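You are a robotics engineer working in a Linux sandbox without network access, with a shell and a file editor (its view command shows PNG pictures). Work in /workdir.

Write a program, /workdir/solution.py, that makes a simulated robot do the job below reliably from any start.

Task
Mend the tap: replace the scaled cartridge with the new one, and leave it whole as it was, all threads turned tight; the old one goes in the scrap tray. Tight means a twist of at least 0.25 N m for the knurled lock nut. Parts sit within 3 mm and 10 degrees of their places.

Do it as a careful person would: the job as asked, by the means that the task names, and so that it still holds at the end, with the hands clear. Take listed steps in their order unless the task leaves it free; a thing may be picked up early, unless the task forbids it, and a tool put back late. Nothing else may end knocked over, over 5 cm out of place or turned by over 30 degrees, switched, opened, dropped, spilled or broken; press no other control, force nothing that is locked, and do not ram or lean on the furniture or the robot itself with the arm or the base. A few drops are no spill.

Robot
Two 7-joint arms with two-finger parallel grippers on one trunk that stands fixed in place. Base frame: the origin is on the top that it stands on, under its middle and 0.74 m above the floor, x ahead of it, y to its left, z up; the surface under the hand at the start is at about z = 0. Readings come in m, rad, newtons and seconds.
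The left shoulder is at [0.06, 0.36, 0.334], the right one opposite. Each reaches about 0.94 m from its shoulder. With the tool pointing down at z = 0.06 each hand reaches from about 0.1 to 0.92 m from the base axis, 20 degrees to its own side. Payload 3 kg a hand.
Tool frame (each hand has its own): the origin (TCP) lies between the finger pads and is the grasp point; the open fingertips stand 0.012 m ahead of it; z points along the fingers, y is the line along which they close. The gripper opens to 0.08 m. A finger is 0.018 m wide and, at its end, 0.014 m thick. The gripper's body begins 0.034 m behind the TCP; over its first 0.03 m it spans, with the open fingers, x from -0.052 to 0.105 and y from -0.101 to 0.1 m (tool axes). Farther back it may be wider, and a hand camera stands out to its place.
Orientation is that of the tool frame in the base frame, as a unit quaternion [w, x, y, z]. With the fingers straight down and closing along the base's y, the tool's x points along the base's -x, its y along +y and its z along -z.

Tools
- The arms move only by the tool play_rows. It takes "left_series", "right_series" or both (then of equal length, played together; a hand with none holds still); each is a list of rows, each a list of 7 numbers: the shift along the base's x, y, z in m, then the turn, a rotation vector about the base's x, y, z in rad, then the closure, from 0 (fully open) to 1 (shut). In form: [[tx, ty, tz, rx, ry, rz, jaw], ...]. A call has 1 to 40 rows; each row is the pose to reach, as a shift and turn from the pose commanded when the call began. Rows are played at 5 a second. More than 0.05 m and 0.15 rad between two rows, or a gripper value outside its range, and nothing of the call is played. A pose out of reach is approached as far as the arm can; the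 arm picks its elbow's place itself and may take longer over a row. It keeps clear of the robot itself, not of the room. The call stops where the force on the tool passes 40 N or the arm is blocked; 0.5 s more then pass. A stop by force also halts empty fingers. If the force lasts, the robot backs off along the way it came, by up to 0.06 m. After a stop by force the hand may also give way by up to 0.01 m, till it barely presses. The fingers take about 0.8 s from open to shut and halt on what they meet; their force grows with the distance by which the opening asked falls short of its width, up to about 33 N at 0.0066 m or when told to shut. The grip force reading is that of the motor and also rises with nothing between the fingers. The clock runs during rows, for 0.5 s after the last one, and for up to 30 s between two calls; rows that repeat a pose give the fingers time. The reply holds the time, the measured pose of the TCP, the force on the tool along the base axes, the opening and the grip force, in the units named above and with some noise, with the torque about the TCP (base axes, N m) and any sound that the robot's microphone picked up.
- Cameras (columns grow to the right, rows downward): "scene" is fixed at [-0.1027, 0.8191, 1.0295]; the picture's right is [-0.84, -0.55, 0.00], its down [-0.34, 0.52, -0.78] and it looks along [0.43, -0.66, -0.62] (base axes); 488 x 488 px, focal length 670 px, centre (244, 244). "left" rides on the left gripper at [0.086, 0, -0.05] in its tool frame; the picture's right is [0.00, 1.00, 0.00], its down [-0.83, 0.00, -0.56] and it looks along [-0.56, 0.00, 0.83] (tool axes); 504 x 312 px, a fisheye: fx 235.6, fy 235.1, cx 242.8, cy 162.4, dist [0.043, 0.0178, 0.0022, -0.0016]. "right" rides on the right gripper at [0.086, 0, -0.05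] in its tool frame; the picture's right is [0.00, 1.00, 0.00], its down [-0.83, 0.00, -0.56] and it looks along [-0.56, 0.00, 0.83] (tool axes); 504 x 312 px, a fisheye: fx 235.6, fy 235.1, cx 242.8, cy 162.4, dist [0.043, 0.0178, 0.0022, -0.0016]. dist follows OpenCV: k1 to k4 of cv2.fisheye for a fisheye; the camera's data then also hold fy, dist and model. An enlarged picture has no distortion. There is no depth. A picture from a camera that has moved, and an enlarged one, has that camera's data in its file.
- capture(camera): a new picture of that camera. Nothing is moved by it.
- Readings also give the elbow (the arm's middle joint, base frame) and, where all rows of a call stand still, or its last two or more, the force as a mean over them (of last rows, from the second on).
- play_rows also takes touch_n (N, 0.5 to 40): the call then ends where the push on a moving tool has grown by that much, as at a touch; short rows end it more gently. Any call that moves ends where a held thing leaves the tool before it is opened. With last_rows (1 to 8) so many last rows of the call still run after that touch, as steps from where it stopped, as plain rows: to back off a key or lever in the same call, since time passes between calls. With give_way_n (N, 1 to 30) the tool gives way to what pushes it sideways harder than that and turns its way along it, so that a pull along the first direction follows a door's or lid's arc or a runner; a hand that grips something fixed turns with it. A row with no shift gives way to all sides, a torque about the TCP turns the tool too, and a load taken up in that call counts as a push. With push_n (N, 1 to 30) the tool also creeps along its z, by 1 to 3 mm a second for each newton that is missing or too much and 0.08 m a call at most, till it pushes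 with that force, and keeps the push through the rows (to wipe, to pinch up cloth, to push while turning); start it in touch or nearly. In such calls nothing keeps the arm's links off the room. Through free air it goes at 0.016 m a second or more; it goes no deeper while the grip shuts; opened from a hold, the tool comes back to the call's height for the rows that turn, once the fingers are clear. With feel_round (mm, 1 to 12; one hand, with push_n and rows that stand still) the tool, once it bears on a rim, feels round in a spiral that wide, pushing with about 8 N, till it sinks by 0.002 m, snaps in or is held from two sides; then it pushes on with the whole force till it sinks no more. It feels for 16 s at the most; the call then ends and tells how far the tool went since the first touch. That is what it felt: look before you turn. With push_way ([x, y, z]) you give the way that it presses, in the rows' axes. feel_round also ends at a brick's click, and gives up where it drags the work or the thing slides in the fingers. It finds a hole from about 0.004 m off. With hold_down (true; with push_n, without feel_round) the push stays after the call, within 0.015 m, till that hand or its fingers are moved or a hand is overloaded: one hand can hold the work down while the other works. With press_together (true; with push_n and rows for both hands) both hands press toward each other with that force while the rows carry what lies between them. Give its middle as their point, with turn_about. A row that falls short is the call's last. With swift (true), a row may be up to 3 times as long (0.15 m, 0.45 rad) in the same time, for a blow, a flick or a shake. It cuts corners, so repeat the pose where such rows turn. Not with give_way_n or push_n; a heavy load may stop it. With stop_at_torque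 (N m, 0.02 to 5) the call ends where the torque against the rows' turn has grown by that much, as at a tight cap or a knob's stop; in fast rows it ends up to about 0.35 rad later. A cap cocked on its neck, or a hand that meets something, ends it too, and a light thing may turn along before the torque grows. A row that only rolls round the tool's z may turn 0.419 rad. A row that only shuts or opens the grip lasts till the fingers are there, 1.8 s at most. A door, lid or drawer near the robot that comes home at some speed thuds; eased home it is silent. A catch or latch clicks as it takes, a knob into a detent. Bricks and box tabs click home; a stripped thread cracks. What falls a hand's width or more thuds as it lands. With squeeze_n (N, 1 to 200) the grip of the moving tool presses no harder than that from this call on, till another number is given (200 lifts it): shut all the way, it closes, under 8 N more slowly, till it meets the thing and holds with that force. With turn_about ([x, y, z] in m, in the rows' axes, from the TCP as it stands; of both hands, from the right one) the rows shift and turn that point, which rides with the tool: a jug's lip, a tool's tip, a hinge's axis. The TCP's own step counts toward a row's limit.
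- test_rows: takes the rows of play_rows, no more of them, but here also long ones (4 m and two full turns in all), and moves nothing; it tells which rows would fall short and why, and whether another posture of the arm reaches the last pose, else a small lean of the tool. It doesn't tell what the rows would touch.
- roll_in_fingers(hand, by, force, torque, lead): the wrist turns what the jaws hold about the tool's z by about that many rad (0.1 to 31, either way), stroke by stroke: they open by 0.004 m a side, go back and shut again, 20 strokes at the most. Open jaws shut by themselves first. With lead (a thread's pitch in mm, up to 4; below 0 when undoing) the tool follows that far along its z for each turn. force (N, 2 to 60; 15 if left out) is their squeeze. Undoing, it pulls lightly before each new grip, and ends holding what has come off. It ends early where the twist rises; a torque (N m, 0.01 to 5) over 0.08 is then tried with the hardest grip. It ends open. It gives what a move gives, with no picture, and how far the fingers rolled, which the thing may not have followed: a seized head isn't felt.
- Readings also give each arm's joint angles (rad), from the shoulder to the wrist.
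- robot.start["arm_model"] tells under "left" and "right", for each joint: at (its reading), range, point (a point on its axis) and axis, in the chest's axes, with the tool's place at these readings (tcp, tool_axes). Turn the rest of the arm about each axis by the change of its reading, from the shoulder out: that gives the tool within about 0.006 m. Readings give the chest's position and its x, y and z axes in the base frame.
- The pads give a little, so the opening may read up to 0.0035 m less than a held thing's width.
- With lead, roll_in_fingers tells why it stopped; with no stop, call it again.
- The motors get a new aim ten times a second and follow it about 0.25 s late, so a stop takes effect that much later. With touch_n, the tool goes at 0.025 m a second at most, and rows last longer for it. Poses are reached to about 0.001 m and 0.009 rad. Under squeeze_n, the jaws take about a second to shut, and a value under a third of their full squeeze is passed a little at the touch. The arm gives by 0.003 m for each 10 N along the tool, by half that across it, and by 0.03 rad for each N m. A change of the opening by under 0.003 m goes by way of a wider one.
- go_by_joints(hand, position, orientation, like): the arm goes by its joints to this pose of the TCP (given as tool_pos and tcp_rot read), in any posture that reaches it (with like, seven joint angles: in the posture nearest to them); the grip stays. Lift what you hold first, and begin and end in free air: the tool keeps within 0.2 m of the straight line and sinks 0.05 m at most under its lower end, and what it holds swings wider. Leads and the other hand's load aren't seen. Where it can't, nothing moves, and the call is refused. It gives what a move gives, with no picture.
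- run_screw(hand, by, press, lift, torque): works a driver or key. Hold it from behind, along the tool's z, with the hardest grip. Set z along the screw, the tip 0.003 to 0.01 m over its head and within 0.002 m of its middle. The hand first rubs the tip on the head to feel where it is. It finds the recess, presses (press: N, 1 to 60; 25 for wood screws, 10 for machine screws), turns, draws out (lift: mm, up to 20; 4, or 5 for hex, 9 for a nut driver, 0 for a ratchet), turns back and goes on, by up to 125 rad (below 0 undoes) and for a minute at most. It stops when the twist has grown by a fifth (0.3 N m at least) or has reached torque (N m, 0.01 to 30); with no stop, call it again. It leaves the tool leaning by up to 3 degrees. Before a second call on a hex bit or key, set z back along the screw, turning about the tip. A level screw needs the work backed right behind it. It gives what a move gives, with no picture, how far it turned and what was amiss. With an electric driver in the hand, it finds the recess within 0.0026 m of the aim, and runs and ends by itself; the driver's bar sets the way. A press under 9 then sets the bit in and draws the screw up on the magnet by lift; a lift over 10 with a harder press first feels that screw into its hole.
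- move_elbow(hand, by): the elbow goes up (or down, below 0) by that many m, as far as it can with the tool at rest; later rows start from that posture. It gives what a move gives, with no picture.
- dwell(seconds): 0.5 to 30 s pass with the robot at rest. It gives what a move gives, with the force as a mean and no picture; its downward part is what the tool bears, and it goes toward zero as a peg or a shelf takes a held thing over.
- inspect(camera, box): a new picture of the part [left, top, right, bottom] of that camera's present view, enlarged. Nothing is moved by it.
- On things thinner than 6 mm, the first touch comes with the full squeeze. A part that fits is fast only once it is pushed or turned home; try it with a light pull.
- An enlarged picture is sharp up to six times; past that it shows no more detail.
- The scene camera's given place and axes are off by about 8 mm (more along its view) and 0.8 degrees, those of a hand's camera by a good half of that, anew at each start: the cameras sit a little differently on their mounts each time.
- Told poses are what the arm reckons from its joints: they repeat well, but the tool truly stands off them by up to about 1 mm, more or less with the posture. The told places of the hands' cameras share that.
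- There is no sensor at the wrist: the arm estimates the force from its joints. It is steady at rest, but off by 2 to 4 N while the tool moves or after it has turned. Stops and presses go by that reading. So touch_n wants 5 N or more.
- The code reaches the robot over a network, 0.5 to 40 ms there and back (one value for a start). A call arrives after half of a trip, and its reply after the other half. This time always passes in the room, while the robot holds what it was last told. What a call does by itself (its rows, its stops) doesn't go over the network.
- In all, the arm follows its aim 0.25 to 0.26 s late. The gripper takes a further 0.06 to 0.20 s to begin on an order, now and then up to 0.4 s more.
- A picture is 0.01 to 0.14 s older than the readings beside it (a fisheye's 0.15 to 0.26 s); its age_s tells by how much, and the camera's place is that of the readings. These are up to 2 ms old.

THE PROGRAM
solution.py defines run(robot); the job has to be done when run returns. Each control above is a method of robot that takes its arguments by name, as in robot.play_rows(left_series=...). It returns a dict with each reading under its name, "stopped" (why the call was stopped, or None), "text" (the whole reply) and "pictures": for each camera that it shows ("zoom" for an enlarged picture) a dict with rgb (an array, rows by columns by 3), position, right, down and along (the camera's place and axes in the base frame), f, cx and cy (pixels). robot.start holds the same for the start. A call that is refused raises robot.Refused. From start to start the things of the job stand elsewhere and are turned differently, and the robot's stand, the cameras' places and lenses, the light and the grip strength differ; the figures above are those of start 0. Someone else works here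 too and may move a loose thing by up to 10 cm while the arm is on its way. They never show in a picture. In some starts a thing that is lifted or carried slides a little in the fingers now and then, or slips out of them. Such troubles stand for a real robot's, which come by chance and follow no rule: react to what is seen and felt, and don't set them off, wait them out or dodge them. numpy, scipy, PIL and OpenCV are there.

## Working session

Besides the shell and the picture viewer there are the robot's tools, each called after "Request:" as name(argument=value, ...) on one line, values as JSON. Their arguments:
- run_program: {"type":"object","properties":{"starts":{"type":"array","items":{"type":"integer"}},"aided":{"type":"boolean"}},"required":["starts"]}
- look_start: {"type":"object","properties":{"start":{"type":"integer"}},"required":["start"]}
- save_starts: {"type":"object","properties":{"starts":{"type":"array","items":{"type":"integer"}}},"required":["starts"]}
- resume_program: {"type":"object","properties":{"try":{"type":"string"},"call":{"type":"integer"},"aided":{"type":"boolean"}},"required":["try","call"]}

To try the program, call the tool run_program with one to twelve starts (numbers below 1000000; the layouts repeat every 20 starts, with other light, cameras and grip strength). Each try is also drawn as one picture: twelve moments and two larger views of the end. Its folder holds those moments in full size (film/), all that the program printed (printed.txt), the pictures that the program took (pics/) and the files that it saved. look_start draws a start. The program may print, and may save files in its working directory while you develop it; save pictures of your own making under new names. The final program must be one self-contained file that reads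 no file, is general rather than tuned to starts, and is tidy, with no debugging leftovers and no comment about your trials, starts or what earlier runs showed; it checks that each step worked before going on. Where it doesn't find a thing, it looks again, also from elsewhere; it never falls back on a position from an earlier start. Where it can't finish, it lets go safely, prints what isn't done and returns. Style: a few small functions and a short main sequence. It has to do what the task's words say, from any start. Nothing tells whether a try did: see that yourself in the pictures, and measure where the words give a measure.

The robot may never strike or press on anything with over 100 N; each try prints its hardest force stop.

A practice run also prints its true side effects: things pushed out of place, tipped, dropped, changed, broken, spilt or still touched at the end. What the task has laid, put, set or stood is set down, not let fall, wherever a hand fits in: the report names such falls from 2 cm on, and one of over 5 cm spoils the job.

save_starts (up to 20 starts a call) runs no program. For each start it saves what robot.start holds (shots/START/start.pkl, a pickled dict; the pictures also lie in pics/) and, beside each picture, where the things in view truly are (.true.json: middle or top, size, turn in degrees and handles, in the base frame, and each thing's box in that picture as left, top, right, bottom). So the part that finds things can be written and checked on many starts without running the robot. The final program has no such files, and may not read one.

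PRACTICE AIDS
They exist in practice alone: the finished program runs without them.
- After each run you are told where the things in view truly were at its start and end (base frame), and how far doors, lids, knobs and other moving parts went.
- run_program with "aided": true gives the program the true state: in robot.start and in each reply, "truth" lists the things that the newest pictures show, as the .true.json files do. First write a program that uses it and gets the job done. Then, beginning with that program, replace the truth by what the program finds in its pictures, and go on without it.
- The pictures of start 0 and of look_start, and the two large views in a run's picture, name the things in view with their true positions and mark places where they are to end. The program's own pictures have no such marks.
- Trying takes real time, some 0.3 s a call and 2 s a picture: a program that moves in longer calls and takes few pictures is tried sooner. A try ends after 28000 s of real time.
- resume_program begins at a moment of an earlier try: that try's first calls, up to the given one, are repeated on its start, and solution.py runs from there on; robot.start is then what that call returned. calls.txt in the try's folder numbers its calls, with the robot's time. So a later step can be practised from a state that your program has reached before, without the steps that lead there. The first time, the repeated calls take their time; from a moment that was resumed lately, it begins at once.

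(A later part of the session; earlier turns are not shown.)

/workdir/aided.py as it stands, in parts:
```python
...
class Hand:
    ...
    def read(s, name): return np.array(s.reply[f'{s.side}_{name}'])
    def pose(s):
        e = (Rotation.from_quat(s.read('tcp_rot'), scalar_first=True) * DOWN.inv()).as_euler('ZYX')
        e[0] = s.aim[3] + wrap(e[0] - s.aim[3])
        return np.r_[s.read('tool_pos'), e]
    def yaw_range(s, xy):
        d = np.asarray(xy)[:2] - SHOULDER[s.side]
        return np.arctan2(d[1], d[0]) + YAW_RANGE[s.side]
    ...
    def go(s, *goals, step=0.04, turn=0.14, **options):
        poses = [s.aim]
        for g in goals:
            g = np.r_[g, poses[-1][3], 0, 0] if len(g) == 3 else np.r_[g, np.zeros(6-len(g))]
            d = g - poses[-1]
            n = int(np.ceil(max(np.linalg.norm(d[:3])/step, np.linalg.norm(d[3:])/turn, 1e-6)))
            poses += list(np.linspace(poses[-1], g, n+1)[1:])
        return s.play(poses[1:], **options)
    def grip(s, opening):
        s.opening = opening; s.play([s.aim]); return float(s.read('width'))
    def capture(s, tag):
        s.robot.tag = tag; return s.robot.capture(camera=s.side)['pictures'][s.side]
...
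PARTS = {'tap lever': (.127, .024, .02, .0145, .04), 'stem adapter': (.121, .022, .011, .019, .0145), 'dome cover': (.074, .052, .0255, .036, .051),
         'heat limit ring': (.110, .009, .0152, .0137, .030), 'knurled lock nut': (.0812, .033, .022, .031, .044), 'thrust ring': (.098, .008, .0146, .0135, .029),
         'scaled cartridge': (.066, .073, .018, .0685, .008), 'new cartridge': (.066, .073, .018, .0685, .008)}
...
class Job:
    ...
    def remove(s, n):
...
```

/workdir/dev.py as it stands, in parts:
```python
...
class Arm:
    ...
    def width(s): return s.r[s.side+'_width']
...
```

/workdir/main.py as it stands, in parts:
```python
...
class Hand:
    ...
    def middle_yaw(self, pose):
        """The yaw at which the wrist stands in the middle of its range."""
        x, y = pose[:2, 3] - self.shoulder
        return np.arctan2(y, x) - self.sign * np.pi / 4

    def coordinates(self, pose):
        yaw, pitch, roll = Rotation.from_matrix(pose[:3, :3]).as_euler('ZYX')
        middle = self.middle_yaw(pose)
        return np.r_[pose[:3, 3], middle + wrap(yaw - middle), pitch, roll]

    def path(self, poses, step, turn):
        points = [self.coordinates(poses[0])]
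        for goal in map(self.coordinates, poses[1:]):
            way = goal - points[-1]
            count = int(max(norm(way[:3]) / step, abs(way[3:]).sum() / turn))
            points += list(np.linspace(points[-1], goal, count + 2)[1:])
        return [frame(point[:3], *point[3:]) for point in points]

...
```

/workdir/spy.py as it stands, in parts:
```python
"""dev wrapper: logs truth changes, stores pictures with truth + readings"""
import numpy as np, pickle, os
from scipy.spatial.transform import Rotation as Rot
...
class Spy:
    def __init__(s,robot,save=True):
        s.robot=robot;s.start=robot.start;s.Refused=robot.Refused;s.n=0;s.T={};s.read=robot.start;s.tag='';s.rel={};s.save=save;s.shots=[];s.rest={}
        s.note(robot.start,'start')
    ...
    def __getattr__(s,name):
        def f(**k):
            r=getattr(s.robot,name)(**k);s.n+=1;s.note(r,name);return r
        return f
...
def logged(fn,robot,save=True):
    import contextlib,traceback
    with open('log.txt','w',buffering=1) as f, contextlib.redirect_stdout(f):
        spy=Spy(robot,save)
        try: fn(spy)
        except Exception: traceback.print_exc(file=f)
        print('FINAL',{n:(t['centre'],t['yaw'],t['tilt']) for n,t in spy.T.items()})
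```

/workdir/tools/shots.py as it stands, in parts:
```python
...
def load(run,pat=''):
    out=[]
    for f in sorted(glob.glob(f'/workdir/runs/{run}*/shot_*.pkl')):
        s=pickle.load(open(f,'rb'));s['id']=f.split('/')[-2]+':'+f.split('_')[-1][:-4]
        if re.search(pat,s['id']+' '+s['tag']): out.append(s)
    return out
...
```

```bash
cd /workdir; cut -c1-150 runs/023_start9/log.txt | awk '/^STEP/{c=1} /^PLAN/{c=0} !(c&&/confirm/)'; echo; grep -A40 "STEP take_off knurled" runs/023_start0/log.txt | cut -c1-170 | head -30
```

```text
CAL [ 0.3748  0.2001 -0.0003 -0.0014  0.0026 -0.0001  0.0016  0.0057  0.0015  0.0112] [0.05 0.19 0.12 0.14 0.16 0.07 0.14 0.18 0.25]
STEP take_off tap lever 43 81.1
  56 examine scrap tray 0.24 shift [ 0.4  0.6 -0. ] yaw -0.0 tilt 0.0 | err [ 2.5 -0.8  0. ] yaw 0 tilt 0
  68 examine new cartridge 0.38 shift [-0.3  4.2 -0. ] yaw 0.6 tilt 0.0 | err [-0.2  0.1 -0.7] yaw 2 tilt 0
PLAN tap lever Hold(height=11, back=3.5, width=39.8, square=False) [ 0.375  0.2    0.143 -0.001  0.     0.   ] [ 0.22   0.06   0.014 -0.001  0.     0.
  72 confirm tap lever 0.33 shift [-1.4  0.3  0. ] yaw 0.0 tilt 0.0 | err [-1.6  0.4  0.7] yaw -0 tilt 3
  84 in hand tap lever 0.38 shift [ 2.6  0.1 -0.4] yaw 0.3 tilt 3.5 | err [ 0.8  0.6 -1.2] yaw 0 tilt 3
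   put tap lever [-0.3  0.2  0.5] [-2.1 -0.2  0.5]
  92 confirm tap lever 0.36 shift [1.1 0.3 0. ] yaw 0.2 tilt 0.0 | err [-0.9  0.2  0.3] yaw 0 tilt 0
STEP take_off stem adapter 92 139.9
PLAN stem adapter Hold(height=14, back=5, width=14.4, square=True) [ 0.375  0.2    0.14  -0.001  0.     0.   ] [0.28  0.28  0.019 1.569 0.    0.   ]
  105 confirm stem adapter 0.38 shift [-0.6 -0.3  0. ] yaw 0.6 tilt 0.0 | err [-0.8 -0.2 -0.1] yaw 1 tilt 0
  117 in hand stem adapter 0.39 shift [-0.2  1.3 -1.2] yaw 0.8 tilt 1.2 | err [-0.3  0.9 -1.2] yaw 1 tilt 0
   put stem adapter [0.1 0.4 0.3] [-1.8  1.2  2.1]
  125 confirm stem adapter 0.43 shift [0.4 0.6 0. ] yaw -0.2 tilt 0.0 | err [ 0.4 -0.4 -0.1] yaw -0 tilt 0
STEP take_off dome cover 125 179.5
PLAN dome cover Hold(height=33, back=3, width=50.6, square=False) [ 0.375  0.2    0.11  -0.001  0.     0.   ] [ 0.18   0.16   0.036 -0.001  0.     0. 
  140 confirm dome cover 0.36 shift [-0.   0.2  0. ] yaw 0.0 tilt 0.0 | err [-0.2  0.3 -0.3] yaw -0 tilt 0
   !! 149 ['heard: pop']
  152 in hand dome cover 0.31 shift [ 0.3 -0.1 -0.5] yaw -0.0 tilt 0.6 | err [-0.4  0.1 -0.3] yaw -0 tilt 0
   put dome cover [-0.4 -0.1  0.3] [-1.1  1.5 -0.2]
  160 confirm dome cover 0.33 shift [-0.3  0.2  0. ] yaw 0.0 tilt 0.0 | err [-0.3  0.2 -0.3] yaw -0 tilt 0
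STEP take_off heat limit ring 160 225.6
PLAN heat limit ring Hold(height=4.5, back=9.2, width=30.3, square=False) [0.375 0.2   0.124 0.522 0.    0.   ] [0.28  0.12  0.014 0.522 0.    0.   ]
  177 confirm heat limit ring 0.44 shift [-0.3 -0.2  0. ] yaw 0.0 tilt 0.0 | err [-0.5 -0.1  0.4] yaw -0 tilt 0
  189 in hand heat limit ring 0.43 shift [ 1.4  0.1 -1.2] yaw 0.0 tilt 0.9 | err [ 1.1  0.1 -0.4] yaw -0 tilt 0
   put heat limit ring [0.5 0.8 0.1] [1.5 0.3 2. ]
  197 confirm heat limit ring 0.50 shift [0.3 0.8 0. ] yaw 0.0 tilt 0.0 | err [ 0.3 -0.2 -0.6] yaw -1 tilt 0
STEP take_off knurled lock nut 197 268.8
   !! 263 ['right hand would fall short: row 4, 5, 6, 7, 8, 9 (row 4: joint 7 at its end (1 is at the shoulder); short by 0.004 m and 1.78 rad; anothe
   !! 264 ['right hand would fall short: row 4, 5, 6, 7, 8, 9 (row 4: joint 7 at its end (1 is at the shoulder); short by 0.004 m and 2.007 rad; anoth
   !! 265 ['right hand would fall short: row 4, 5, 6, 7, 8, 9 (row 4: joint 7 at its end (1 is at the shoulder); short by 0.003 m and 1.571 rad; anoth
   !! 266 ['right hand would fall short: row 4, 5, 6, 7, 8 (row 4: joint 7 at its end (1 is at the shoulder); short by 0.004 m and 1.414 rad; another 
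   !! 267 ['right hand would fall short: row 4, 5, 6, 7, 8, 9 (row 4: joint 7 at its end (1 is at the shoulder); short by 0.004 m and 2.007 rad; anoth
   !! 268 ['right hand would fall short: row 4, 5, 6, 7, 8 (row 4: joint 7 at its end (1 is at the shoulder); short by 0.004 m and 1.414 rad; another 
   !! 269 ['right hand would fall short: row 4, 5, 6, 7, 8, 9 (row 4: joint 7 at its end (1 is at the shoulder); short by 0.004 m and 1.78 rad; anothe
   !! 270 ['right hand would fall short: row 4, 5, 6, 7, 8, 9 (row 4: joint 7 at its end (1 is at the shoulder); short by 0.004 m and 1.78 rad; anothe
   !! 271 ['right hand would fall short: row 4, 5, 6, 7, 8, 9 (row 4: joint 7 at its end (1 is at the shoulder); short by 0.003 m and 1.571 rad; anoth
   !! 272 ['right hand would fall short: row 4, 5, 6, 7, 8 (row 4: joint 7 at its end (1 is at the shoulder); short by 0.004 m and 1.676 rad; another 
   !! 273 ['right hand would fall short: row 4, 5, 6, 7, 8 (row 4: joint 7 at its end (1 is at the shoulder); short by 0.004 m and 1.676 rad; another 
   !! 274 ['right hand would fall short: row 4, 5, 6, 7, 8, 9 (row 4: joint 7 at its end (1 is at the shoulder); short by 0.004 m and 2.007 rad; anoth
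   !! 275 ['right hand would fall short: row 4, 5, 6, 7, 8, 9 (row 4: joint 7 at its end (1 is at the shoulder); short by 0.003 m and 1.361 rad; anoth
   !! 276 ['right hand would fall short: row 4, 5, 6, 7, 8 (row 4: joint 7 at its end (1 is at the shoulder); short by 0.005 m and 1.937 rad; another 
   !! 277 ['right hand would fall short: row 4, 5, 6, 7, 8, 9 (row 4: joint 7 at its end (1 is at the shoulder); short by 0.003 m and 1.361 rad; anoth
   !! 278 ['right hand would fall short: row 4, 5, 6, 7, 8, 9 (row 4: joint 7 at its end (1 is at the shoulder); short by 0.005 m and 1.937 rad; anoth
   !! 279 ['right hand would fall short: row 4, 5, 6, 7, 8, 9 (row 4: joint 7 at its end (1 is at the shoulder); short by 0.004 m and 1.676 rad; anoth
   !! 280 ['right hand would fall short: row 4, 5, 6, 7, 8 (row 4: joint 7 at its end (1 is at the shoulder); short by 0.005 m and 1.937 rad; another 
   !! 281 ['right hand would fall short: row 4, 5, 6, 7, 8 (row 4: joint 7 at its end (1 is at the shoulder); short by 0.004 m and 1.414 rad; another 
   !! 282 ['right hand would fall short: row 4, 5, 6, 7, 8, 9, 10 (row 4: joint 7 at its end (1 is at the shoulder); short by 0.004 m and 1.78 rad; an
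   !! 283 ['right hand would fall short: row 4, 5, 6, 7, 8, 9 (row 4: joint 7 at its end (1 is at the shoulder); short by 0.004 m and 1.414 rad; anoth
   !! 284 ['right hand would fall short: row 7, 8 (row 7: joint 7 at its end (1 is at the shoulder); short by 0.057 m and 1.553 rad; another posture o
   !! 285 ['right hand would fall short: row 4, 5, 6, 7, 8, 9, 10 (row 4: joint 7 at its end (1 is at the shoulder); short by 0.003 m and 1.571 rad; a
   !! 286 ['right hand would fall short: row 7, 8, 9 (row 7: joint 7 at its end (1 is at the shoulder); short by 0.029 m and 1.606 rad; another postur
PLAN knurled lock nut Hold(height=26, back=5, width=43.3, square=False) [0.375 0.2   0.113 1.308 0.    0.   ] [0.3   0.02  0.031 1.308 0.    0.   ]
  290 confirm knurled lock nut 0.36 shift [-0.2 -1.   0. ] yaw 0.0 tilt 0.0 | err [-0.2 -0.7 -0. ] yaw -54 tilt 0
  302 in hand knurled lock nut 0.42 shift [-0.   0.  -0.9] yaw 0.0 tilt 0.3 | err [ 0.4  0.2 -0.2] yaw -54 tilt 0
   put knurled lock nut [0.1 0.3 0.6] [1.4 1.  0.9]
  310 confirm knurled lock nut 0.47 shift [0.  0.5 0. ] yaw 0.0 tilt 0.0 | err [ 0.  -0.5 -0.6] yaw -54 tilt 0
STEP take_off thrust ring 310 437.7
PLAN thrust ring Hold(height=4, back=9.5, width=29.2, square=False) [ 0.375  0.2    0.112 -0.263  0.     0.   ] [ 0.42   0.1    0.014 -0.263  0.     0
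  331 confirm thrust ring 0.35 shift [-0.4  0.   0. ] yaw 0.0 tilt 0.0 | err [-0.5  0.1  0. ] yaw -0 tilt 0
  343 in hand thrust ring 0.38 shift [ 1.4 -0.6 -1.4] yaw 0.0 tilt 0.7 | err [ 0.9 -0.1 -1.5] yaw -1 tilt 1
   put thrust ring [0.1 0.5 0.3] [-1.1  0.3  1.4]
  351 confirm thrust ring 0.50 shift [0.5 0.6 0. ] yaw 0.0 tilt 0.0 | err [-0.5  0.6  0. ] yaw -1 tilt 0
STEP scrap scaled cartridge 351 486.0
PLAN scaled cartridge Hold(height=45, back=3, width=20, square=False) [ 0.375  0.2    0.114 -0.001  0.     0.   ] [ 0.365 -0.1    0.052  0.     0.    
  374 confirm scaled cartridge 0.31 shift [-0.   0.1  0. ] yaw 1.2 tilt 0.0 | err [-0.7  0.2 -0.7] yaw 1 tilt 0
  384 in hand scaled cartridge 0.25 shift [-0.1 -0.3  0.5] yaw -0.9 tilt 0.2 | err [ 0.4  0.5 -0. ] yaw 0 tilt 0
   put scaled cartridge [-0.2  0.5 -0.2] [ 1.5  0.8 -0.2]
  392 confirm scaled cartridge 0.33 shift [-0.2  0.5  0. ] yaw -1.2 tilt 0.0 | err [-0.5  0.6 -0.7] yaw -0 tilt 0
STEP put_on new cartridge 392 531.5
   !! 414 ['right hand would fall short: row 4, 5, 6, 7, 8, 9 (row 4: joint 7 at its end (1 is at the shoulder); short by 0.006 m and 0.925 rad; anoth
   !! 415 ['right hand would fall short: row 4, 5, 6, 7, 8 (row 4: joint 7 at its end (1 is at the shoulder); short by 0.008 m and 1.117 rad; another 
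   !! 416 ['right hand would fall short: row 7, 8 (row 7: joint 7 at its end (1 is at the shoulder); short by 0.012 m and 1.379 rad; another posture o
PLAN new cartridge Hold(height=45, back=3, width=20, square=False) [0.364 0.066 0.048 0.801 0.    0.   ] [0.375 0.2   0.114 2.878 0.    0.   ]
  420 confirm new cartridge 0.41 shift [-0.8 -0.6 -0. ] yaw -3.2 tilt 0.0 | err [-0.4 -0.3 -0.7] yaw -3 tilt 0
  432 in hand new cartridge 0.33 shift [-0.3 -0.1 -0.5] yaw 1.1 tilt 0.4 | err [ 0.6 -0.1 -0.9] yaw -2 tilt 0
   put new cartridge [0.7 0.3 0.1] [-2.3 -0.7  1.5]
  440 confirm new cartridge 0.31 shift [0.5 0.4 0. ] yaw 1.1 tilt 0.0 | err [ 0.9  0.5 -0.7] yaw -3 tilt 0
STEP put_on thrust ring 440 583.6
PLAN thrust ring Hold(height=4, back=9.5, width=29.2, square=False) [ 0.421  0.101  0.014 -0.263  0.     0.   ] [ 0.375  0.2    0.112 -0.263  0.     0
  463 confirm thrust ring 0.50 shift [-0.1 -0.1  0. ] yaw 0.0 tilt 0.0 | err [-0.4  0.5  0. ] yaw -1 tilt 0
  475 in hand thrust ring 0.31 shift [ 1.2 -0.4 -0.6] yaw -0.2 tilt 1.1 | err [ 0.2 -0.2 -1.2] yaw -1 tilt 0
   put thrust ring [-0.   0.8  0. ] [ 0.6 -0.4 -1.7]
  483 confirm thrust ring 0.34 shift [0.1 0.9 0. ] yaw 0.0 tilt 0.0 | err [-0.1  0.   0. ] yaw -1 tilt 0
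STEP put_on knurled lock nut 483 639.0
PLAN knurled lock nut Hold(height=26, back=5, width=43.3, square=False) [ 0.3    0.021  0.031 -0.001  0.     0.   ] [ 0.375  0.2    0.112 -0.001  0.  
  504 confirm knurled lock nut 0.46 shift [ 0.4 -0.1  0. ] yaw 0.0 tilt 0.0 | err [ 0.1 -0.2 -0.6] yaw -54 tilt 0
  514 in hand knurled lock nut 0.44 shift [-0.8 -0.   0.5] yaw -0.0 tilt 0.2 | err [-0.4  0.4 -0.4] yaw -54 tilt 0
   put knurled lock nut [ 0.2 -0.1 -0.3] [-1.2  0.6  2.3]
  523 confirm knurled lock nut 0.35 shift [-0.1  0.1  0. ] yaw 0.0 tilt 0.0 | err [-0.3  0.2 -0. ] yaw -54 tilt 0
  526 confirm knurled lock nut 0.36 shift [-0.1 -0.2  0. ] yaw 0.0 tilt 0.0 | err [-0.3  0.  -0. ] yaw -54 tilt 0
   moment [-0.3  -0.25 -0.36 -0.45 -0.37 -0.45] -0.36 30.2 ([0.375, 0.2, 0.094], 125.0, 0)
   moment [-0.63 -0.61 -0.62 -0.61 -0.57 -0.59] -0.6 0.1 ([0.375, 0.2, 0.094], 125.0, 0)
   twist 0.24
   moment [-0.32 -0.3  -0.39 -0.39 -0.38 -0.43] -0.37 30.0 ([0.375, 0.2, 0.093], 96.0, 0)
   moment [-0.5  -0.5  -0.49 -0.53 -0.52 -0.52] -0.51 0.0 ([0.375, 0.2, 0.093], 96.0, 0)
   twist 0.14
   moment [-0.28 -0.24 -0.26 -0.28 -0.22 -0.24] -0.25 30.2 ([0.375, 0.2, 0.093], 67.0, 0)
   moment [-0.29 -0.29 -0.3  -0.28 -0.29 -0.31] -0.29 0.0 ([0.375, 0.2, 0.093], 67.0, 0)
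   twist 0.04
   moment [ 0.18  0.17 -0.2   0.22 -0.43 -0.48] -0.09 29.7 ([0.375, 0.2, 0.093], 40.0, 0)
   moment [-0.34 -0.34 -0.33 -0.32 -0.32 -0.33] -0.33 0.0 ([0.375, 0.2, 0.093], 40.0, 0)
   twist 0.24
   moment [-0.25 -0.03 -0.08 -0.37 -0.09 -0.05] -0.14 30.6 ([0.375, 0.2, 0.093], 35.0, 0)
   moment [-0.11 -0.13 -0.14 -0.1  -0.12 -0.09] -0.12 0.1 ([0.375, 0.2, 0.093], 35.0, 0)
   twist -0.03
   moment [ 0.02  0.03 -0.09  0.01  0.01  0.05] 0.01 30.0 ([0.375, 0.2, 0.093], 35.0, 0)
   moment [0.05 0.07 0.06 0.06 0.06 0.08] 0.06 0.1 ([0.375, 0.2, 0.093], 35.0, 0)
   twist -0.06
  654 confirm knurled lock nut 0.35 shift [-0.3  0.2  0. ] yaw 0.0 tilt 0.0 | err [-0.5  0.3  0.5] yaw -35 tilt 0
STEP put_on heat limit ring 654 884.3
PLAN heat limit ring Hold(height=4.5, back=9.2, width=30.3, square=False) [0.28  0.121 0.014 1.831 0.    0.   ] [0.375 0.2   0.124 1.308 0.    0.   ]
  673 confirm heat limit ring 0.50 shift [ 0.3 -0.6  0. ] yaw 0.0 tilt 0.0 | err [ 0.5 -0.3 -0.6] yaw -1 tilt 0
  684 in hand heat limit ring 0.42 shift [ 0.2  1.  -1. ] yaw 0.0 tilt 1.1 | err [-0.3  0.5 -0.9] yaw -0 tilt 0
   put heat limit ring [ 0.3  0.2 -0.4] [-1.  -1.3  2.6]
  692 confirm heat limit ring 0.42 shift [ 0.5 -0.   0. ] yaw 0.0 tilt 0.0 | err [0.3 0.1 0.4] yaw -1 tilt 0
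STEP put_on dome cover 692 933.1
PLAN dome cover Hold(height=33, back=3, width=50.6, square=False) [ 0.18   0.16   0.036 -0.001  0.     0.   ] [ 0.375  0.2    0.11  -0.001  0.     0. 
   ** 707 950.9 dome cover MOVED [0.18, 0.16, 0.026] -90.0 -> [0.227, 0.125, 0.026] -90.0 tilt 0
  709 confirm dome cover 0.01 shift [4.1 6.9 0. ] yaw 0.0 tilt 0.0 | err [-42.6  41.9  -0.3] yaw -0 tilt 0
dome cover: it is not where it was
STEP put_on dome cover 709 951.9
  732 examine dome cover 0.37 shift [ 46.1 -34.7   0. ] yaw 70.1 tilt 0.0 | err [-0.6  0.2 -0.3] yaw 70 tilt 0
PLAN dome cover Hold(height=33, back=3, width=50.6, square=False) [0.226 0.125 0.036 1.222 0.    0.   ] [ 0.375  0.2    0.11  -0.001  0.     0.   ]
  736 confirm dome cover 0.34 shift [ 0.3 -0.3  0. ] yaw 0.0 tilt 0.0 | err [-0.2 -0.1 -0.3] yaw 70 tilt 0
  748 in hand dome cover 0.30 shift [-1.1 -0.  -0.6] yaw 0.0 tilt 0.3 | err [-0.1  0.   0. ] yaw 70 tilt 0
   !! 753 ['heard: snap']
   put dome cover [1.  0.  0.2] [-2.  -4.  15.5]
  757 confirm dome cover 0.31 shift [-0.1  0.1  0. ] yaw 0.0 tilt 0.0 | err [-0.3  0.2 -0.3] yaw 70 tilt 0
STEP put_on stem adapter 757 1017.9
PLAN stem adapter Hold(height=14, back=5, width=14.4, square=True) [0.28  0.281 0.019 1.56  0.    0.   ] [ 0.375  0.2    0.14  -0.001  0.     0.   ]
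  772 confirm stem adapter 0.43 shift [ 0.2 -0.5  0. ] yaw 0.1 tilt 0.0 | err [ 0.3 -0.7 -0.1] yaw -0 tilt 0
  784 in hand stem adapter 0.35 shift [ 0.8  0.2 -0.4] yaw 1.5 tilt 0.5 | err [ 0.9 -0.1 -1.2] yaw 1 tilt 0
   put stem adapter [-0.5  0.5 -0.3] [-0.2 -2.   0.1]
  792 confirm stem adapter 0.42 shift [-0.1  0.4  0. ] yaw 0.7 tilt 0.0 | err [-0.3  0.5 -0.1] yaw -0 tilt 0
STEP put_on tap lever 792 1063.2
PLAN tap lever Hold(height=11, back=3.5, width=39.8, square=False) [0.222 0.06  0.014 0.008 0.    0.   ] [ 0.375  0.2    0.143 -0.001  0.     0.   ]
  805 confirm tap lever 0.33 shift [-1.4 -0.3  0. ] yaw -0.4 tilt 0.0 | err [-1.   0.1  0.3] yaw 0 tilt 0
  817 in hand tap lever 0.35 shift [ 1.6  0.  -1.2] yaw 0.6 tilt 0.4 | err [ 0.3  0.3 -1. ] yaw 1 tilt 0
   put tap lever [-0.4 -0.4  0.5] [-1.1  1.2 -0.2]
  825 confirm tap lever 0.40 shift [0.3 0.3 0. ] yaw 0.7 tilt 0.0 | err [ 0.2  0.  -0.3] yaw -0 tilt 1
FINAL {'new cartridge': ([0.373, 0.2, 0.102], -86.0, 0), 'tap lever': ([0.349, 0.2, 0.141], -89.0, 1), 'dome cover': ([0.375, 0.2, 0.1], -160.0, 0), '

STEP take_off knurled lock nut 191 264.9
  196 confirm scrap tray 0.37 shift [-1.   0.7  0. ] yaw 0.0 tilt 0.0 | err [-0.1  0.5  0. ] yaw 0 tilt 0
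  198 confirm new cartridge 0.47 shift [-0.5  0.6 -0. ] yaw 0.7 tilt 0.0 | err [-1.2  0.4 -0.7] yaw -1 tilt 0
  200 confirm heat limit ring 0.53 shift [-0.8  1.   0. ] yaw 0.0 tilt 0.0 | err [-0.6  0.7 -0.6] yaw 0 tilt 0
  202 confirm dome cover 0.40 shift [-0.6  0.1  0. ] yaw 0.0 tilt 0.0 | err [-0.5  0.3 -0.3] yaw 0 tilt 0
  204 confirm stem adapter 0.50 shift [-0.4  0.3  0. ] yaw 0.6 tilt 0.0 | err [-0.7  0.6 -0.1] yaw 0 tilt 0
  206 confirm tap lever 0.44 shift [-0.8  0.2  0. ] yaw 0.1 tilt 0.0 | err [-0.6  0.4  0.3] yaw 0 tilt 0
  209 confirm knurled lock nut 0.37 shift [-0.1  0.1  0. ] yaw 0.0 tilt 0.0 | err [-0.1 -0.1  0.5] yaw 0 tilt 0
  258 confirm knurled lock nut 0.39 shift [0.2 0.1 0. ] yaw 0.0 tilt 0.0 | err [ 0.2 -0.  -0. ] yaw -51 tilt 0
PLAN knurled lock nut Hold(height=26, back=5, width=43.3, square=False) [ 0.324  0.05   0.112  0.264 -0.175 -0.   ] [ 0.259 -0.021  0.031  0.788 -0.175  0.   ]
  262 confirm knurled lock nut 0.39 shift [-0.1 -0.   0. ] yaw 0.0 tilt 0.0 | err [ 0.1 -0.  -0. ] yaw -51 tilt 0
   !! 271 ['stopped in row 10 (left hand): the held thing left the tool; the commanded pose is now the measured one']
   ~~ 271 424.9 knurled lock nut in hand [ 1.5 -0.2 14.5 36.1  0. ] -> [ 5.7  0.1 36.7 78.4  0. ] at [0.325, 0.05, 0.098]
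knurled lock nut: stopped in row 10 (left hand): the held thing left the tool; the commanded pose is now the measured one
STEP take_off knurled lock nut 271 424.9
   ~~ 273 429.4 knurled lock nut in hand [ 5.8  0.1 36.6 78.4  0. ] -> [ 6.4 -0.7 41.5 80.2  0. ] at [0.325, 0.049, 0.137]
   ~~ 273 429.4 scaled cartridge in hand [ 6.1  0.3 32.5 -8.6  0. ] -> [ 6.6 -0.2 31.3 -0.8  0. ] at [0.323, 0.049, 0.147]
   !! 275 ['stopped in row 13 (left hand): the force on the tool passed its limit at 40 N (the readings are from after the stop); the commanded pose is now the measured o
knurled lock nut: stopped in row 13 (left hand): the force on the tool passed its limit at 40 N (the readings are from after the stop); the commanded pose is now the meas
STEP take_off knurled lock nut 275 432.8
   !! 279 ['stopped in row 4 (left hand): the force on the tool passed its limit at 54 N (the readings are from after the stop); the commanded pose is now the measured on
knurled lock nut: stopped in row 4 (left hand): the force on the tool passed its limit at 54 N (the readings are from after the stop); the commanded pose is now the measu
STEP take_off knurled lock nut 279 436.6
   !! 283 ['stopped in row 4 (left hand): the force on the tool passed its limit at 40 N (the readings are from after the stop); the commanded pose is now the measured on
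   ~~ 283 440.4 knurled lock nut in hand [ 4.7  0.5 40.7 80.3  1. ] -> [ 6.5 -0.5 40.  86.3  1. ] at [0.26, -0.021, 0.028]
knurled lock nut: stopped in row 4 (left hand): the force on the tool passed its limit at 40 N (the readings are from after the stop); the commanded pose is now the measu
STEP take_off knurled lock nut 283 440.4
   !! 287 ['stopped in row 4 (left hand): the force on the tool passed its limit at 47 N (the readings are from after the stop); the commanded pose is now the measured on
knurled lock nut: stopped in row 4 (left hand): the force on the tool passed its limit at 47 N (the readings are from after the stop); the commanded pose is now the measu
STEP take_off knurled lock nut 287 444.3
```

```bash
cd /workdir
grep -h "time_s: 422.9" runs/010_start1/printed.txt | cut -c330-900; cut -c1-200 runs/011_start1/printed.txt | head -30; sed -n '524,552p' runs/023_start9/calls.txt | tr '\n' ';'; for r in 014 015 016; do cut -c1-200 runs/$r*/log.txt | head -14; done
```

```text
26, 0.656, 2.07]', 'right_elbow: [0.1351, -0.1489, 0.5722]', 'chest position: [0.0001, -0.0, 0.334]', 'chest axes: [[1.0, 0.0, 0.0], [0.0, 1.0, 0.0], [0.0, 0.0, 1.0]]', 'stops so far: 2, the hardest at 40 N', 'fingers rolled: 16.93', 'strokes: 6']
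 t 431.9 pos [0.3745, 0.1506, 0.1052] rot [   0.      0.   -129.95] F [-3.9, 2.1, 1.8] M [0.17, 0.25, 0.08] w 0.0667 g 0.0 stop 
[0.3746 0.1505 0.1052] [0.2, 0.24, 0.06];[0.3746 0.1505 0.1052] [0.16, 0.21, 0.05];[0.3746 0.1505 0.1052] [0.11, 0.24, 0.06];[0.3746 0.1505 0.1052] [0.16, 0.22, 0.04];[0.3746 0.1505 0.1052] [0.17, 0.2
 -130.3 Mz 0.03 F [-3.1, -1.7, 2.7] [0.375  0.1501 0.1052] nut -155.0 
do -147.2 Mz 0.05 F [4.7, -2.1, 0.8] [0.375  0.1501 0.1051] nut -172.0 
do -164.5 Mz -0.25 F [0.2, -0.7, -0.8] [0.375  0.1501 0.105 ] nut 170.0 
do 178.2 Mz 0.18 F [1.4, -6.0, 3.3] [0.375  0.1501 0.1049] nut 153.0 
do 161.2 Mz 0.12 F [0.6, -2.5, 2.2] [0.3752 0.1497 0.1047] nut 136.0 
do 143.8 Mz -0.1 F [3.7, -5.2, 3.9] [0.3752 0.1497 0.1046] nut 119.0 
do 126.9 Mz 0.14 F [0.6, -4.7, 1.7] [0.3752 0.1497 0.1045] nut 102.0 
do 109.8 Mz -0.01 F [1.4, -3.6, 3.1] [0.3751 0.1498 0.1045] nut 85.0 
do 92.5 Mz 0.09 F [1.7, -3.5, 0.2] [0.3751 0.1498 0.1044] nut 68.0 
do 75.5 Mz 0.23 F [2.5, -3.0, 0.6] [0.3752 0.1498 0.1043] nut 51.0 
do 58.2 Mz 0.21 F [3.8, -1.5, -1.7] [0.3752 0.1498 0.1042] nut 34.0 
do 41.0 Mz 0.0 F [3.1, -3.4, 1.3] [0.3752 0.1498 0.1042] nut 16.0 
do 24.1 Mz 0.25 F [4.7, -1.2, -0.7] [0.3749 0.1498 0.104 ] nut 0.0 
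do 7.1 Mz 0.35 F [0.0, -3.0, 1.1] [0.3744 0.1497 0.104 ] nut -16.0 
do -10.1 Mz 0.5 F [0.2, -4.5, -2.2] [0.3746 0.1498 0.104 ] nut -28.0 
do -11.9 Mz 0.51 F [1.4, -4.7, -0.8] [0.3748 0.1498 0.1048] nut -29.0 
do -13.6 Mz 0.36 F [2.0, -5.5, -1.4] [0.3744 0.1499 0.1048] nut -29.0 
do -15.7 Mz 0.27 F [1.2, -2.3, -2.2] [0.3743 0.1499 0.1048] nut -29.0 
do -17.1 Mz 0.21 F [0.5, -2.4, -0.5] [0.3742 0.1499 0.1049] nut -29.0 
do -18.3 Mz 0.49 F [-1.6, -3.0, -0.7] [0.374  0.1501 0.1049] nut -29.0 
do -19.9 Mz 0.51 F [-1.3, -3.7, -1.8] [0.3739 0.1501 0.1048] nut -29.0 
do -21.8 Mz 0.49 F [1.2, -4.1, -0.1] [0.3745 0.1499 0.1048] nut -29.0 
do -23.5 Mz 0.25 F [1.5, -1.9, -0.2] [0.3744 0.15   0.1048] nut -29.0 
[]
undo -23.1 Mz -0.31 F [2.3, -0.8, -1.5] [0.3745 0.1499 0.1048] nut -28.0 
undo -21.4 Mz -0.19 F [2.6, -0.3, -1.5] [0.3747 0.1498 0.1048] nut -28.0 
undo -19.6 Mz -0.23 F [-0.3, -1.5, -1.5] [0.3743 0.15   0.1048] nut -28.0 
undo -18.4 Mz -0.32 F [0.7, -1.8, -1.3] [0.3743 0.1499 0.1048] nut -28.0 
524 692.0 s play_rows;525 693.0 s dwell;526 693.0 s inspect;527 694.2 s play_rows;528 694.9 s play_rows;529 695.6 s play_rows;530 698.9 s play_rows;531 699.6 s play_rows;532 700.3 s play_rows;533 701.0 s play_rows;534 702.1 s play_rows;535 709.7 s play_rows;536 710.4 s play_rows;537 711.1 s play_rows;538 712.7 s play_rows;539 721.2 s play_rows;540 721.9 s play_rows;541 723.2 s play_rows;542 731.7 s play_rows;543 732.4 s play_rows;544 733.1 s play_rows;545 733.8 s play_rows;546 735.4 s play_rows;547 744.0 s play_rows;548 744.7 s play_rows;549 745.6 s play_rows;550 754.1 s play_rows;551 754.8 s play_rows;552 757.1 s play_rows;open 44.0 0.1124 [-0.4 -0.4 -2. ] -0.32 0.0625 [('new', -90.0), ('knu', 133.0)]  []
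do -95.0 0.1121 [ 0.4 -5.3  0.1] 0.0 0.0437 [('new', -90.0), ('knu', -5.0)]  []
do -232.0 0.1114 [-4.8 -2.1  0.9] 0.22 0.0437 [('new', -90.0), ('knu', -143.0)]  []
open 44.0 0.111 [-0.1  1.1 -0.3] -0.33 0.0618 [('new', -90.0), ('knu', -143.0)]  []
do -95.0 0.1106 [-0.4 -5.8  0. ] 0.04 0.0433 [('new', -90.0), ('knu', 79.0)]  []
do -233.0 0.1103 [-3.2 -2.3  1.9] 0.13 0.0433 [('new', -90.0), ('knu', -59.0)]  []
open 44.0 0.1106 [-1.   1.4 -1.4] -0.42 0.0622 [('new', -90.0), ('knu', -59.0)]  []
do -95.0 0.1098 [-0.6 -4.5  0.8] -0.09 0.0425 [('new', -90.0), ('knu', 160.0)]  []
do -232.0 0.1094 [-4.  -1.5  2.9] 0.19 0.0425 [('new', -90.0), ('knu', 23.0)]  []
open 44.0 0.1091 [-0.7  0.4 -0.4] -0.35 0.0625 [('new', -90.0), ('knu', 23.0)]  []
do 20.0 0.109 [ 0.4 -2.7 -0.9] -0.11 0.0433 [('new', -90.0), ('knu', -1.0)]  []
do -3.0 0.109 [ 1.2 -2.5  0. ] -0.13 0.0433 [('new', -90.0), ('knu', -24.0)]  []
do -26.0 0.1089 [ 2.5 -2.7  0.1] -0.26 0.0433 [('new', -90.0), ('knu', -47.0)]  []
do -49.0 0.1088 [ 1.9 -2.7  0.1] -0.17 0.0433 [('new', -90.0), ('knu', -70.0)]  []cut: 'runs/014*/log.txt': No such file or directory
cut: 'runs/015*/log.txt': No such file or directory
```

```bash
cd /workdir && python - <<'E'
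s=open('spy.py').read()
s=s.replace("r=getattr(s.robot,name)(**k);s.n+=1","t=time.time();r=getattr(s.robot,name)(**k);c=s.cost.setdefault(name,[0,0]);c[0]+=1;c[1]+=time.time()-t;s.n+=1").replace("import numpy as np, pickle, os","import numpy as np, pickle, os, time").replace("s.robot=robot;","s.robot=robot;s.cost={};s.t0=time.time();")
s=s.replace("        print('FINAL'","        print('TIME',round(time.time()-spy.t0),{k:(a,round(b)) for k,(a,b) in spy.cost.items()})\n        print('FINAL'")
open('spy.py','w').write(s)
E
cat > solution.py <<'E'
import sys,time; sys.path.insert(0,'/workdir')
from spy import logged
from aided import *
def exp(robot):
    J=Job(robot,False);h=J.h
    h.go([*h.aim[:2], .38], [.36, J.tap[1]-.05, .38, 0, .6]); h.capture('survey')
    for n in list(PARTS)[:4]: J.remove(n)
    h.go([*h.aim[:2],.2]);h.opening=.062;lo,hi=h.yaw_range(J.tap)
    h.go([*J.tap,.2,0],[*J.tap,.16]);h.capture('x');h.go([*J.tap,.16,lo+.3],[*J.tap,.11])
    def show(l): print(l,robot.n,h.reply['time_s'],round(time.time()-robot.t0),robot.T['knurled lock nut']['yaw'],h.pose().round(4),h.read('moment')[2])
    show('start')
    for torque in (.33,.27,.4,.5):
        h.grip(.062);h.go([*J.tap,.11,lo+.3]);h.grip(0);show('gripped');h.go([*J.tap,.111,lo+.3+3],turn=.3,swift=True);show('undone');h.grip(.062)
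        for k in range(2):
            h.reply=robot.roll_in_fingers(hand=h.side,by=5,force=25,torque=torque,lead=1.5);show('roll %s %s'%(torque,h.reply['stopped']))
        h.aim[3]=(lo+hi)/2;h.aim=h.pose()
    h.grip(.062);h.go([*J.tap,.11,hi-.5]);h.grip(0)
    for k in range(4): h.go([*J.tap,.11,h.aim[3]-.3]);show('own')
    h.grip(.07)
def run(robot): logged(exp,robot,False)
E
```

```text
(no output)
```

Request:
run_program(starts=[0,9,2], aided=true)

```text
start 0: the program ran to its end; ended at 18 s after 10 calls; force stops 0; side effects: none; picture: runs/024_start0/film.png
truly, at the start (base frame, m): new cartridge middle [0.208, -0.03, 0.037], turned -42.0 degrees; tap lever middle [0.299, 0.05, 0.14], turned -90.0 degrees; dome cover middle [0.325, 0.05, 0.1], turned -90.0 degrees; scrap top [0.186, -0.169, 0.004], turned -23.0 degrees; leaflet middle [0.559, -0.004, 0.133], turned -92.0 degrees; tool box lid middle [0.614, 0.57, 0.167], turned to -0.0 degrees (shut 0.0, open 105.0)
truly, at the end (base frame, m): new cartridge middle [0.208, -0.03, 0.037], turned -42.0 degrees; stem adapter middle [0.325, 0.05, 0.132], turned -90.0 degrees; tap lever middle [0.414, 0.082, 0.023], turned 135.0 degrees; dome cover middle [0.325, 0.05, 0.1], turned -90.0 degrees; scrap top [0.186, -0.169, 0.004], turned -23.0 degrees; leaflet middle [0.559, -0.004, 0.133], turned -92.0 degrees; scrap tray middle [0.186, -0.169, 0.015], turned -23.0 degrees
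truly, parts that move: tool box lid turns from 0 (shut) to 105 (open) degrees: -0 at the start, -0 to -0 on the way, -0 at the end

start 9: the program ran to its end; ended at 235 s after 81 calls; force stops 0; side effects: none; picture: runs/024_start9/film.png
truly, at the start (base frame, m): new cartridge middle [0.364, 0.067, 0.037], turned 151.0 degrees; tap lever middle [0.349, 0.2, 0.14], turned -90.0 degrees; dome cover middle [0.375, 0.2, 0.1], turned -90.0 degrees; scrap top [0.365, -0.1, 0.004], turned -90.0 degrees; leaflet middle [0.641, 0.15, 0.133], turned -96.0 degrees; scrap tray middle [0.365, -0.1, 0.015], turned -90.0 degrees; tool box lid middle [0.664, 0.72, 0.167], turned to -0.0 degrees (shut 0.0, open 105.0)
truly, at the end (base frame, m): new cartridge middle [0.364, 0.067, 0.037], turned 151.0 degrees; tap lever middle [0.235, 0.04, 0.012], turned -90.0 degrees; knurled lock nut middle [0.375, 0.2, 0.093], turned -102.0 degrees; dome cover middle [0.239, -0.06, 0.026], turned -90.0 degrees; scaled cartridge middle [0.374, 0.2, 0.102], turned -90.0 degrees; scrap top [0.365, -0.1, 0.004], turned -90.0 degrees; leaflet middle [0.641, 0.15, 0.133], turned -96.0 degrees; scrap tray middle [0.365, -0.1, 0.015], turned -90.0 degrees; tool box lid middle [0.664, 0.72, 0.167], turned to -0.0 degrees (shut 0.0, open 105.0)
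truly, parts that move: tool box lid turns from 0 (shut) to 105 (open) degrees: -0 at the start, -0 to -0 on the way, -0 at the end

start 2: the program ran to its end; ended at 307 s after 81 calls; force stops 5, the hardest at 40 N; side effects: none; picture: runs/024_start2/film.png
truly, at the start (base frame, m): new cartridge middle [0.153, -0.087, 0.037], turned -29.0 degrees; tap lever middle [0.349, 0.1, 0.14], turned -90.0 degrees; dome cover middle [0.375, 0.1, 0.1], turned -90.0 degrees; scrap top [0.365, -0.2, 0.004], turned -90.0 degrees; scrap tray middle [0.365, -0.2, 0.015], turned -90.0 degrees; leaflet middle [0.616, 0.113, 0.133], turned -102.0 degrees; tool box lid middle [0.664, 0.62, 0.167], turned to -0.0 degrees (shut 0.0, open 105.0)
truly, at the end (base frame, m): new cartridge middle [0.153, -0.087, 0.037], turned -29.0 degrees; heat limit ring middle [0.2, 0.021, 0.005], turned -180.0 degrees; stem adapter middle [0.46, 0.241, 0.011], turned -91.0 degrees; tap lever middle [0.38, 0.246, 0.012], turned -180.0 degrees; knurled lock nut middle [0.375, 0.1, 0.093], turned -103.0 degrees; dome cover middle [0.36, -0.06, 0.026], turned -135.0 degrees; scaled cartridge middle [0.373, 0.1, 0.102], turned -90.0 degrees; scrap top [0.365, -0.2, 0.004], turned -90.0 degrees; leaflet middle [0.616, 0.113, 0.133], turned -102.0 degrees; scrap tray middle [0.365, -0.2, 0.015], turned -90.0 degrees
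truly, parts that move: tool box lid turns from 0 (shut) to 105 (open) degrees: -0 at the start, -0 to -0 on the way, -0 at the end
```

```bash
cd /workdir; sed -n '/^start/,$p' runs/024_start9/log.txt | cut -c1-260; for k in 0 2; do grep -E "^(start|roll|own)" runs/024_start$k/log.txt | sed 's/\[.*//' | cut -c1-200; done
```

```text
start 45 64.4 97 -90.0 [ 0.3754  0.2004  0.1102 -0.5593  0.0025  0.0014] -0.03
gripped 48 67.4 101 -90.0 [ 0.3754  0.2     0.1101 -0.5574  0.0025  0.0014] 0.0
undone 49 70.0 105 82.0 [0.3749 0.2004 0.1107 2.4393 0.0044 0.0005] -0.63
   !! 51 ['fingers rolled: 2.845', 'strokes: 3', 'stopped: the twist at the wrist rose to the torque asked for']
   ** 51 88.2 knurled lock nut MOVED [0.375, 0.2, 0.094] 82.0 -> [0.375, 0.2, 0.093] -97.0 tilt 0
roll 0.33 the twist at the wrist rose to the torque asked for 51 88.2 127 -97.0 [ 0.3755  0.1997  0.1098  0.016  -0.006   0.002 ] -0.29
   !! 52 ['fingers rolled: 0.384', 'strokes: 2', 'stopped: the twist at the wrist rose to the torque asked for']
roll 0.33 the twist at the wrist rose to the torque asked for 52 102.2 141 -98.0 [ 0.3759  0.1997  0.1105 -0.4623 -0.0078  0.0018] -0.02
gripped 55 105.8 144 -98.0 [ 0.3751  0.2001  0.1103 -0.5657 -0.0014  0.0025] -0.02
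undone 56 108.3 148 64.0 [ 0.3751  0.2001  0.1112  2.4393 -0.0019  0.0007] -0.53
   !! 58 ['fingers rolled: 2.409', 'strokes: 3', 'stopped: the twist at the wrist rose to the torque asked for']
   ** 58 126.1 knurled lock nut MOVED [0.375, 0.2, 0.094] 64.0 -> [0.375, 0.2, 0.093] -101.0 tilt 0
roll 0.27 the twist at the wrist rose to the torque asked for 58 126.1 169 -101.0 [ 0.3752  0.2002  0.1108  0.6365  0.0025 -0.0013] -0.3
   !! 59 ['fingers rolled: 0.611', 'strokes: 2', 'stopped: the twist at the wrist rose to the torque asked for']
roll 0.27 the twist at the wrist rose to the torque asked for 59 141.6 187 -101.0 [0.3753 0.2001 0.1104 0.014  0.004  0.    ] -0.05
gripped 62 145.9 193 -101.0 [ 0.3751  0.2001  0.11   -0.5613 -0.0038  0.0011] 0.07
undone 63 148.5 198 64.0 [ 0.3754  0.1998  0.1108  2.4411  0.0005 -0.0044] -0.6
   !! 65 ['fingers rolled: 3.334', 'strokes: 3', 'stopped: the twist at the wrist rose to the torque asked for']
   ** 65 168.2 knurled lock nut MOVED [0.375, 0.2, 0.094] 64.0 -> [0.375, 0.2, 0.093] -101.0 tilt 0
roll 0.4 the twist at the wrist rose to the torque asked for 65 168.2 224 -101.0 [0.3755 0.2001 0.1104 0.036  0.002  0.002 ] -0.17
   !! 66 ['fingers rolled: 0.017', 'strokes: 2', 'stopped: the twist at the wrist rose to the torque asked for']
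roll 0.4 the twist at the wrist rose to the torque asked for 66 181.1 238 -101.0 [ 0.3754  0.2001  0.1103  0.04   -0.002   0.002 ] -0.17
gripped 69 185.4 243 -101.0 [ 0.375   0.2001  0.11   -0.5613  0.0019 -0.0006] 0.14
undone 70 187.9 247 65.0 [ 0.3755  0.1997  0.1107  2.4411  0.0019 -0.0007] -0.73
   !! 72 ['fingers rolled: 3.211', 'strokes: 3', 'stopped: the twist at the wrist rose to the torque asked for']
   ** 72 208.0 knurled lock nut MOVED [0.375, 0.2, 0.094] 65.0 -> [0.375, 0.2, 0.093] -102.0 tilt 0
roll 0.5 the twist at the wrist rose to the torque asked for 72 208.0 273 -102.0 [ 0.3756  0.2001  0.1105  0.004  -0.      0.002 ] -0.09
   !! 73 ['fingers rolled: 0.017', 'strokes: 2', 'stopped: the twist at the wrist rose to the torque asked for']
roll 0.5 the twist at the wrist rose to the torque asked for 73 220.7 287 -102.0 [ 0.3751  0.2001  0.1104 -0.042  -0.002   0.002 ] -0.04
own 77 230.9 296 -102.0 [ 0.3752  0.2002  0.1097  3.7655 -0.0013 -0.0025] 0.07
own 78 232.0 298 -102.0 [ 0.3752  0.2001  0.1097  3.4548  0.0043 -0.0014] -0.44
own 79 233.1 299 -102.0 [ 0.3751  0.2001  0.1098  3.1676 -0.004  -0.0001] -0.08
own 80 234.2 302 -102.0 [0.3752 0.2    0.1098 2.8547 0.0023 0.0017] -0.43
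TIME 303 {'play_rows': (69, 148), 'capture': (4, 6), 'roll_in_fingers': (8, 149)}
FINAL {'new cartridge': ([0.364, 0.067, 0.037], 151.0, 0), 'tap lever': ([0.235, 0.04, 0.012], -90.0, 0), 'dome cover': ([0.239, -0.06, 0.026], -90.0, 0), 'leaflet': ([0.641, 0.15, 0.133], -96.0, 0), 'scrap tray': ([0.365, -0.1, 0.015], -90.0, 0), 'heat limit 
start 45 74.8 108 -90.0 
roll 0.33 None 51 126.2 164 -98.0 
roll 0.33 the twist at the wrist rose to the torque asked for 52 140.3 181 -98.0 
roll 0.27 the twist at the wrist rose to the torque asked for 58 164.0 213 -97.0 
roll 0.27 the twist at the wrist rose to the torque asked for 59 176.8 227 -97.0 
roll 0.4 the force on the tool passed its limit at 40 N (the readings are from after the stop); the commanded pose is now the measured one 65 202.5 256 -100.0 
roll 0.4 the force on the tool passed its limit at 40 N (the readings are from after the stop); the commanded pose is now the measured one 66 240.7 299 -101.0 
roll 0.5 the force on the tool passed its limit at 40 N (the readings are from after the stop); the commanded pose is now the measured one 72 264.7 326 -101.0 
roll 0.5 the twist at the wrist rose to the torque asked for 73 294.2 362 -103.0 
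own 77 302.3 371 -103.0 
own 78 303.5 373 -103.0 
own 79 304.6 375 -103.0 
own 80 305.7 378 -103.0 
```

```bash
cd /workdir
python - <<'E'
import pickle,glob,numpy as np,sys
sys.path.insert(0,'/workdir')
from main import *
class R: start=pickle.load(open('/workdir/shots/0/start.pkl','rb'))
print([R.start['arm_model'][s]['joints'][6]['range'] if 'joints' in R.start['arm_model'][s] else R.start['arm_model'][s].keys() for s in('left','right')])
for run,side in(('023_start9','right'),('023_start0','left')):
    o=[]
    for f in sorted(glob.glob(f'/workdir/runs/{run}/fit_*.pkl')):
        d=pickle.load(open(f,'rb'));h=Hand(R,side);h.reply=d['read'];o.append((h.coordinates(h.pose)[3]-h.middle_yaw(h.pose),h.read('joint angles')[6]))
    o=np.array(o);p=np.polyfit(o[:,1],o[:,0],1);print(side,p,(np.polyval(p,o[:,1])-o[:,0]).std(),o.min(0),o.max(0))
print(d['read'].keys())
E
```

```text
[dict_keys(['at', 'range', 'point', 'axis', 'slides', 'tcp', 'tool_axes']), dict_keys(['at', 'range', 'point', 'axis', 'slides', 'tcp', 'tool_axes'])]
right [-1.05608298 -0.84517601] 0.20055718130403966 [-2.134558 -2.967   ] [2.59614302 1.611     ]
left [0.17469919 1.68703041] 0.14410898051089557 [1.64782553 0.382     ] [2.60031306 1.641     ]
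dict_keys(['stopped', 'time_s', 'left_tool_pos', 'left_tcp_rot', 'left_wrist_force', 'left_mean force', 'left_moment', 'left_width', 'left_gripper_force', 'left_joint angles', 'left_elbow', 'right_tool_pos', 'right_tcp_rot', 'right_wrist_force', 'right_mean force', 'right_moment', 'right_width', 'right_gripper_force', 'right_joint angles', 'right_elbow', 'chest position', 'chest axes'])
```

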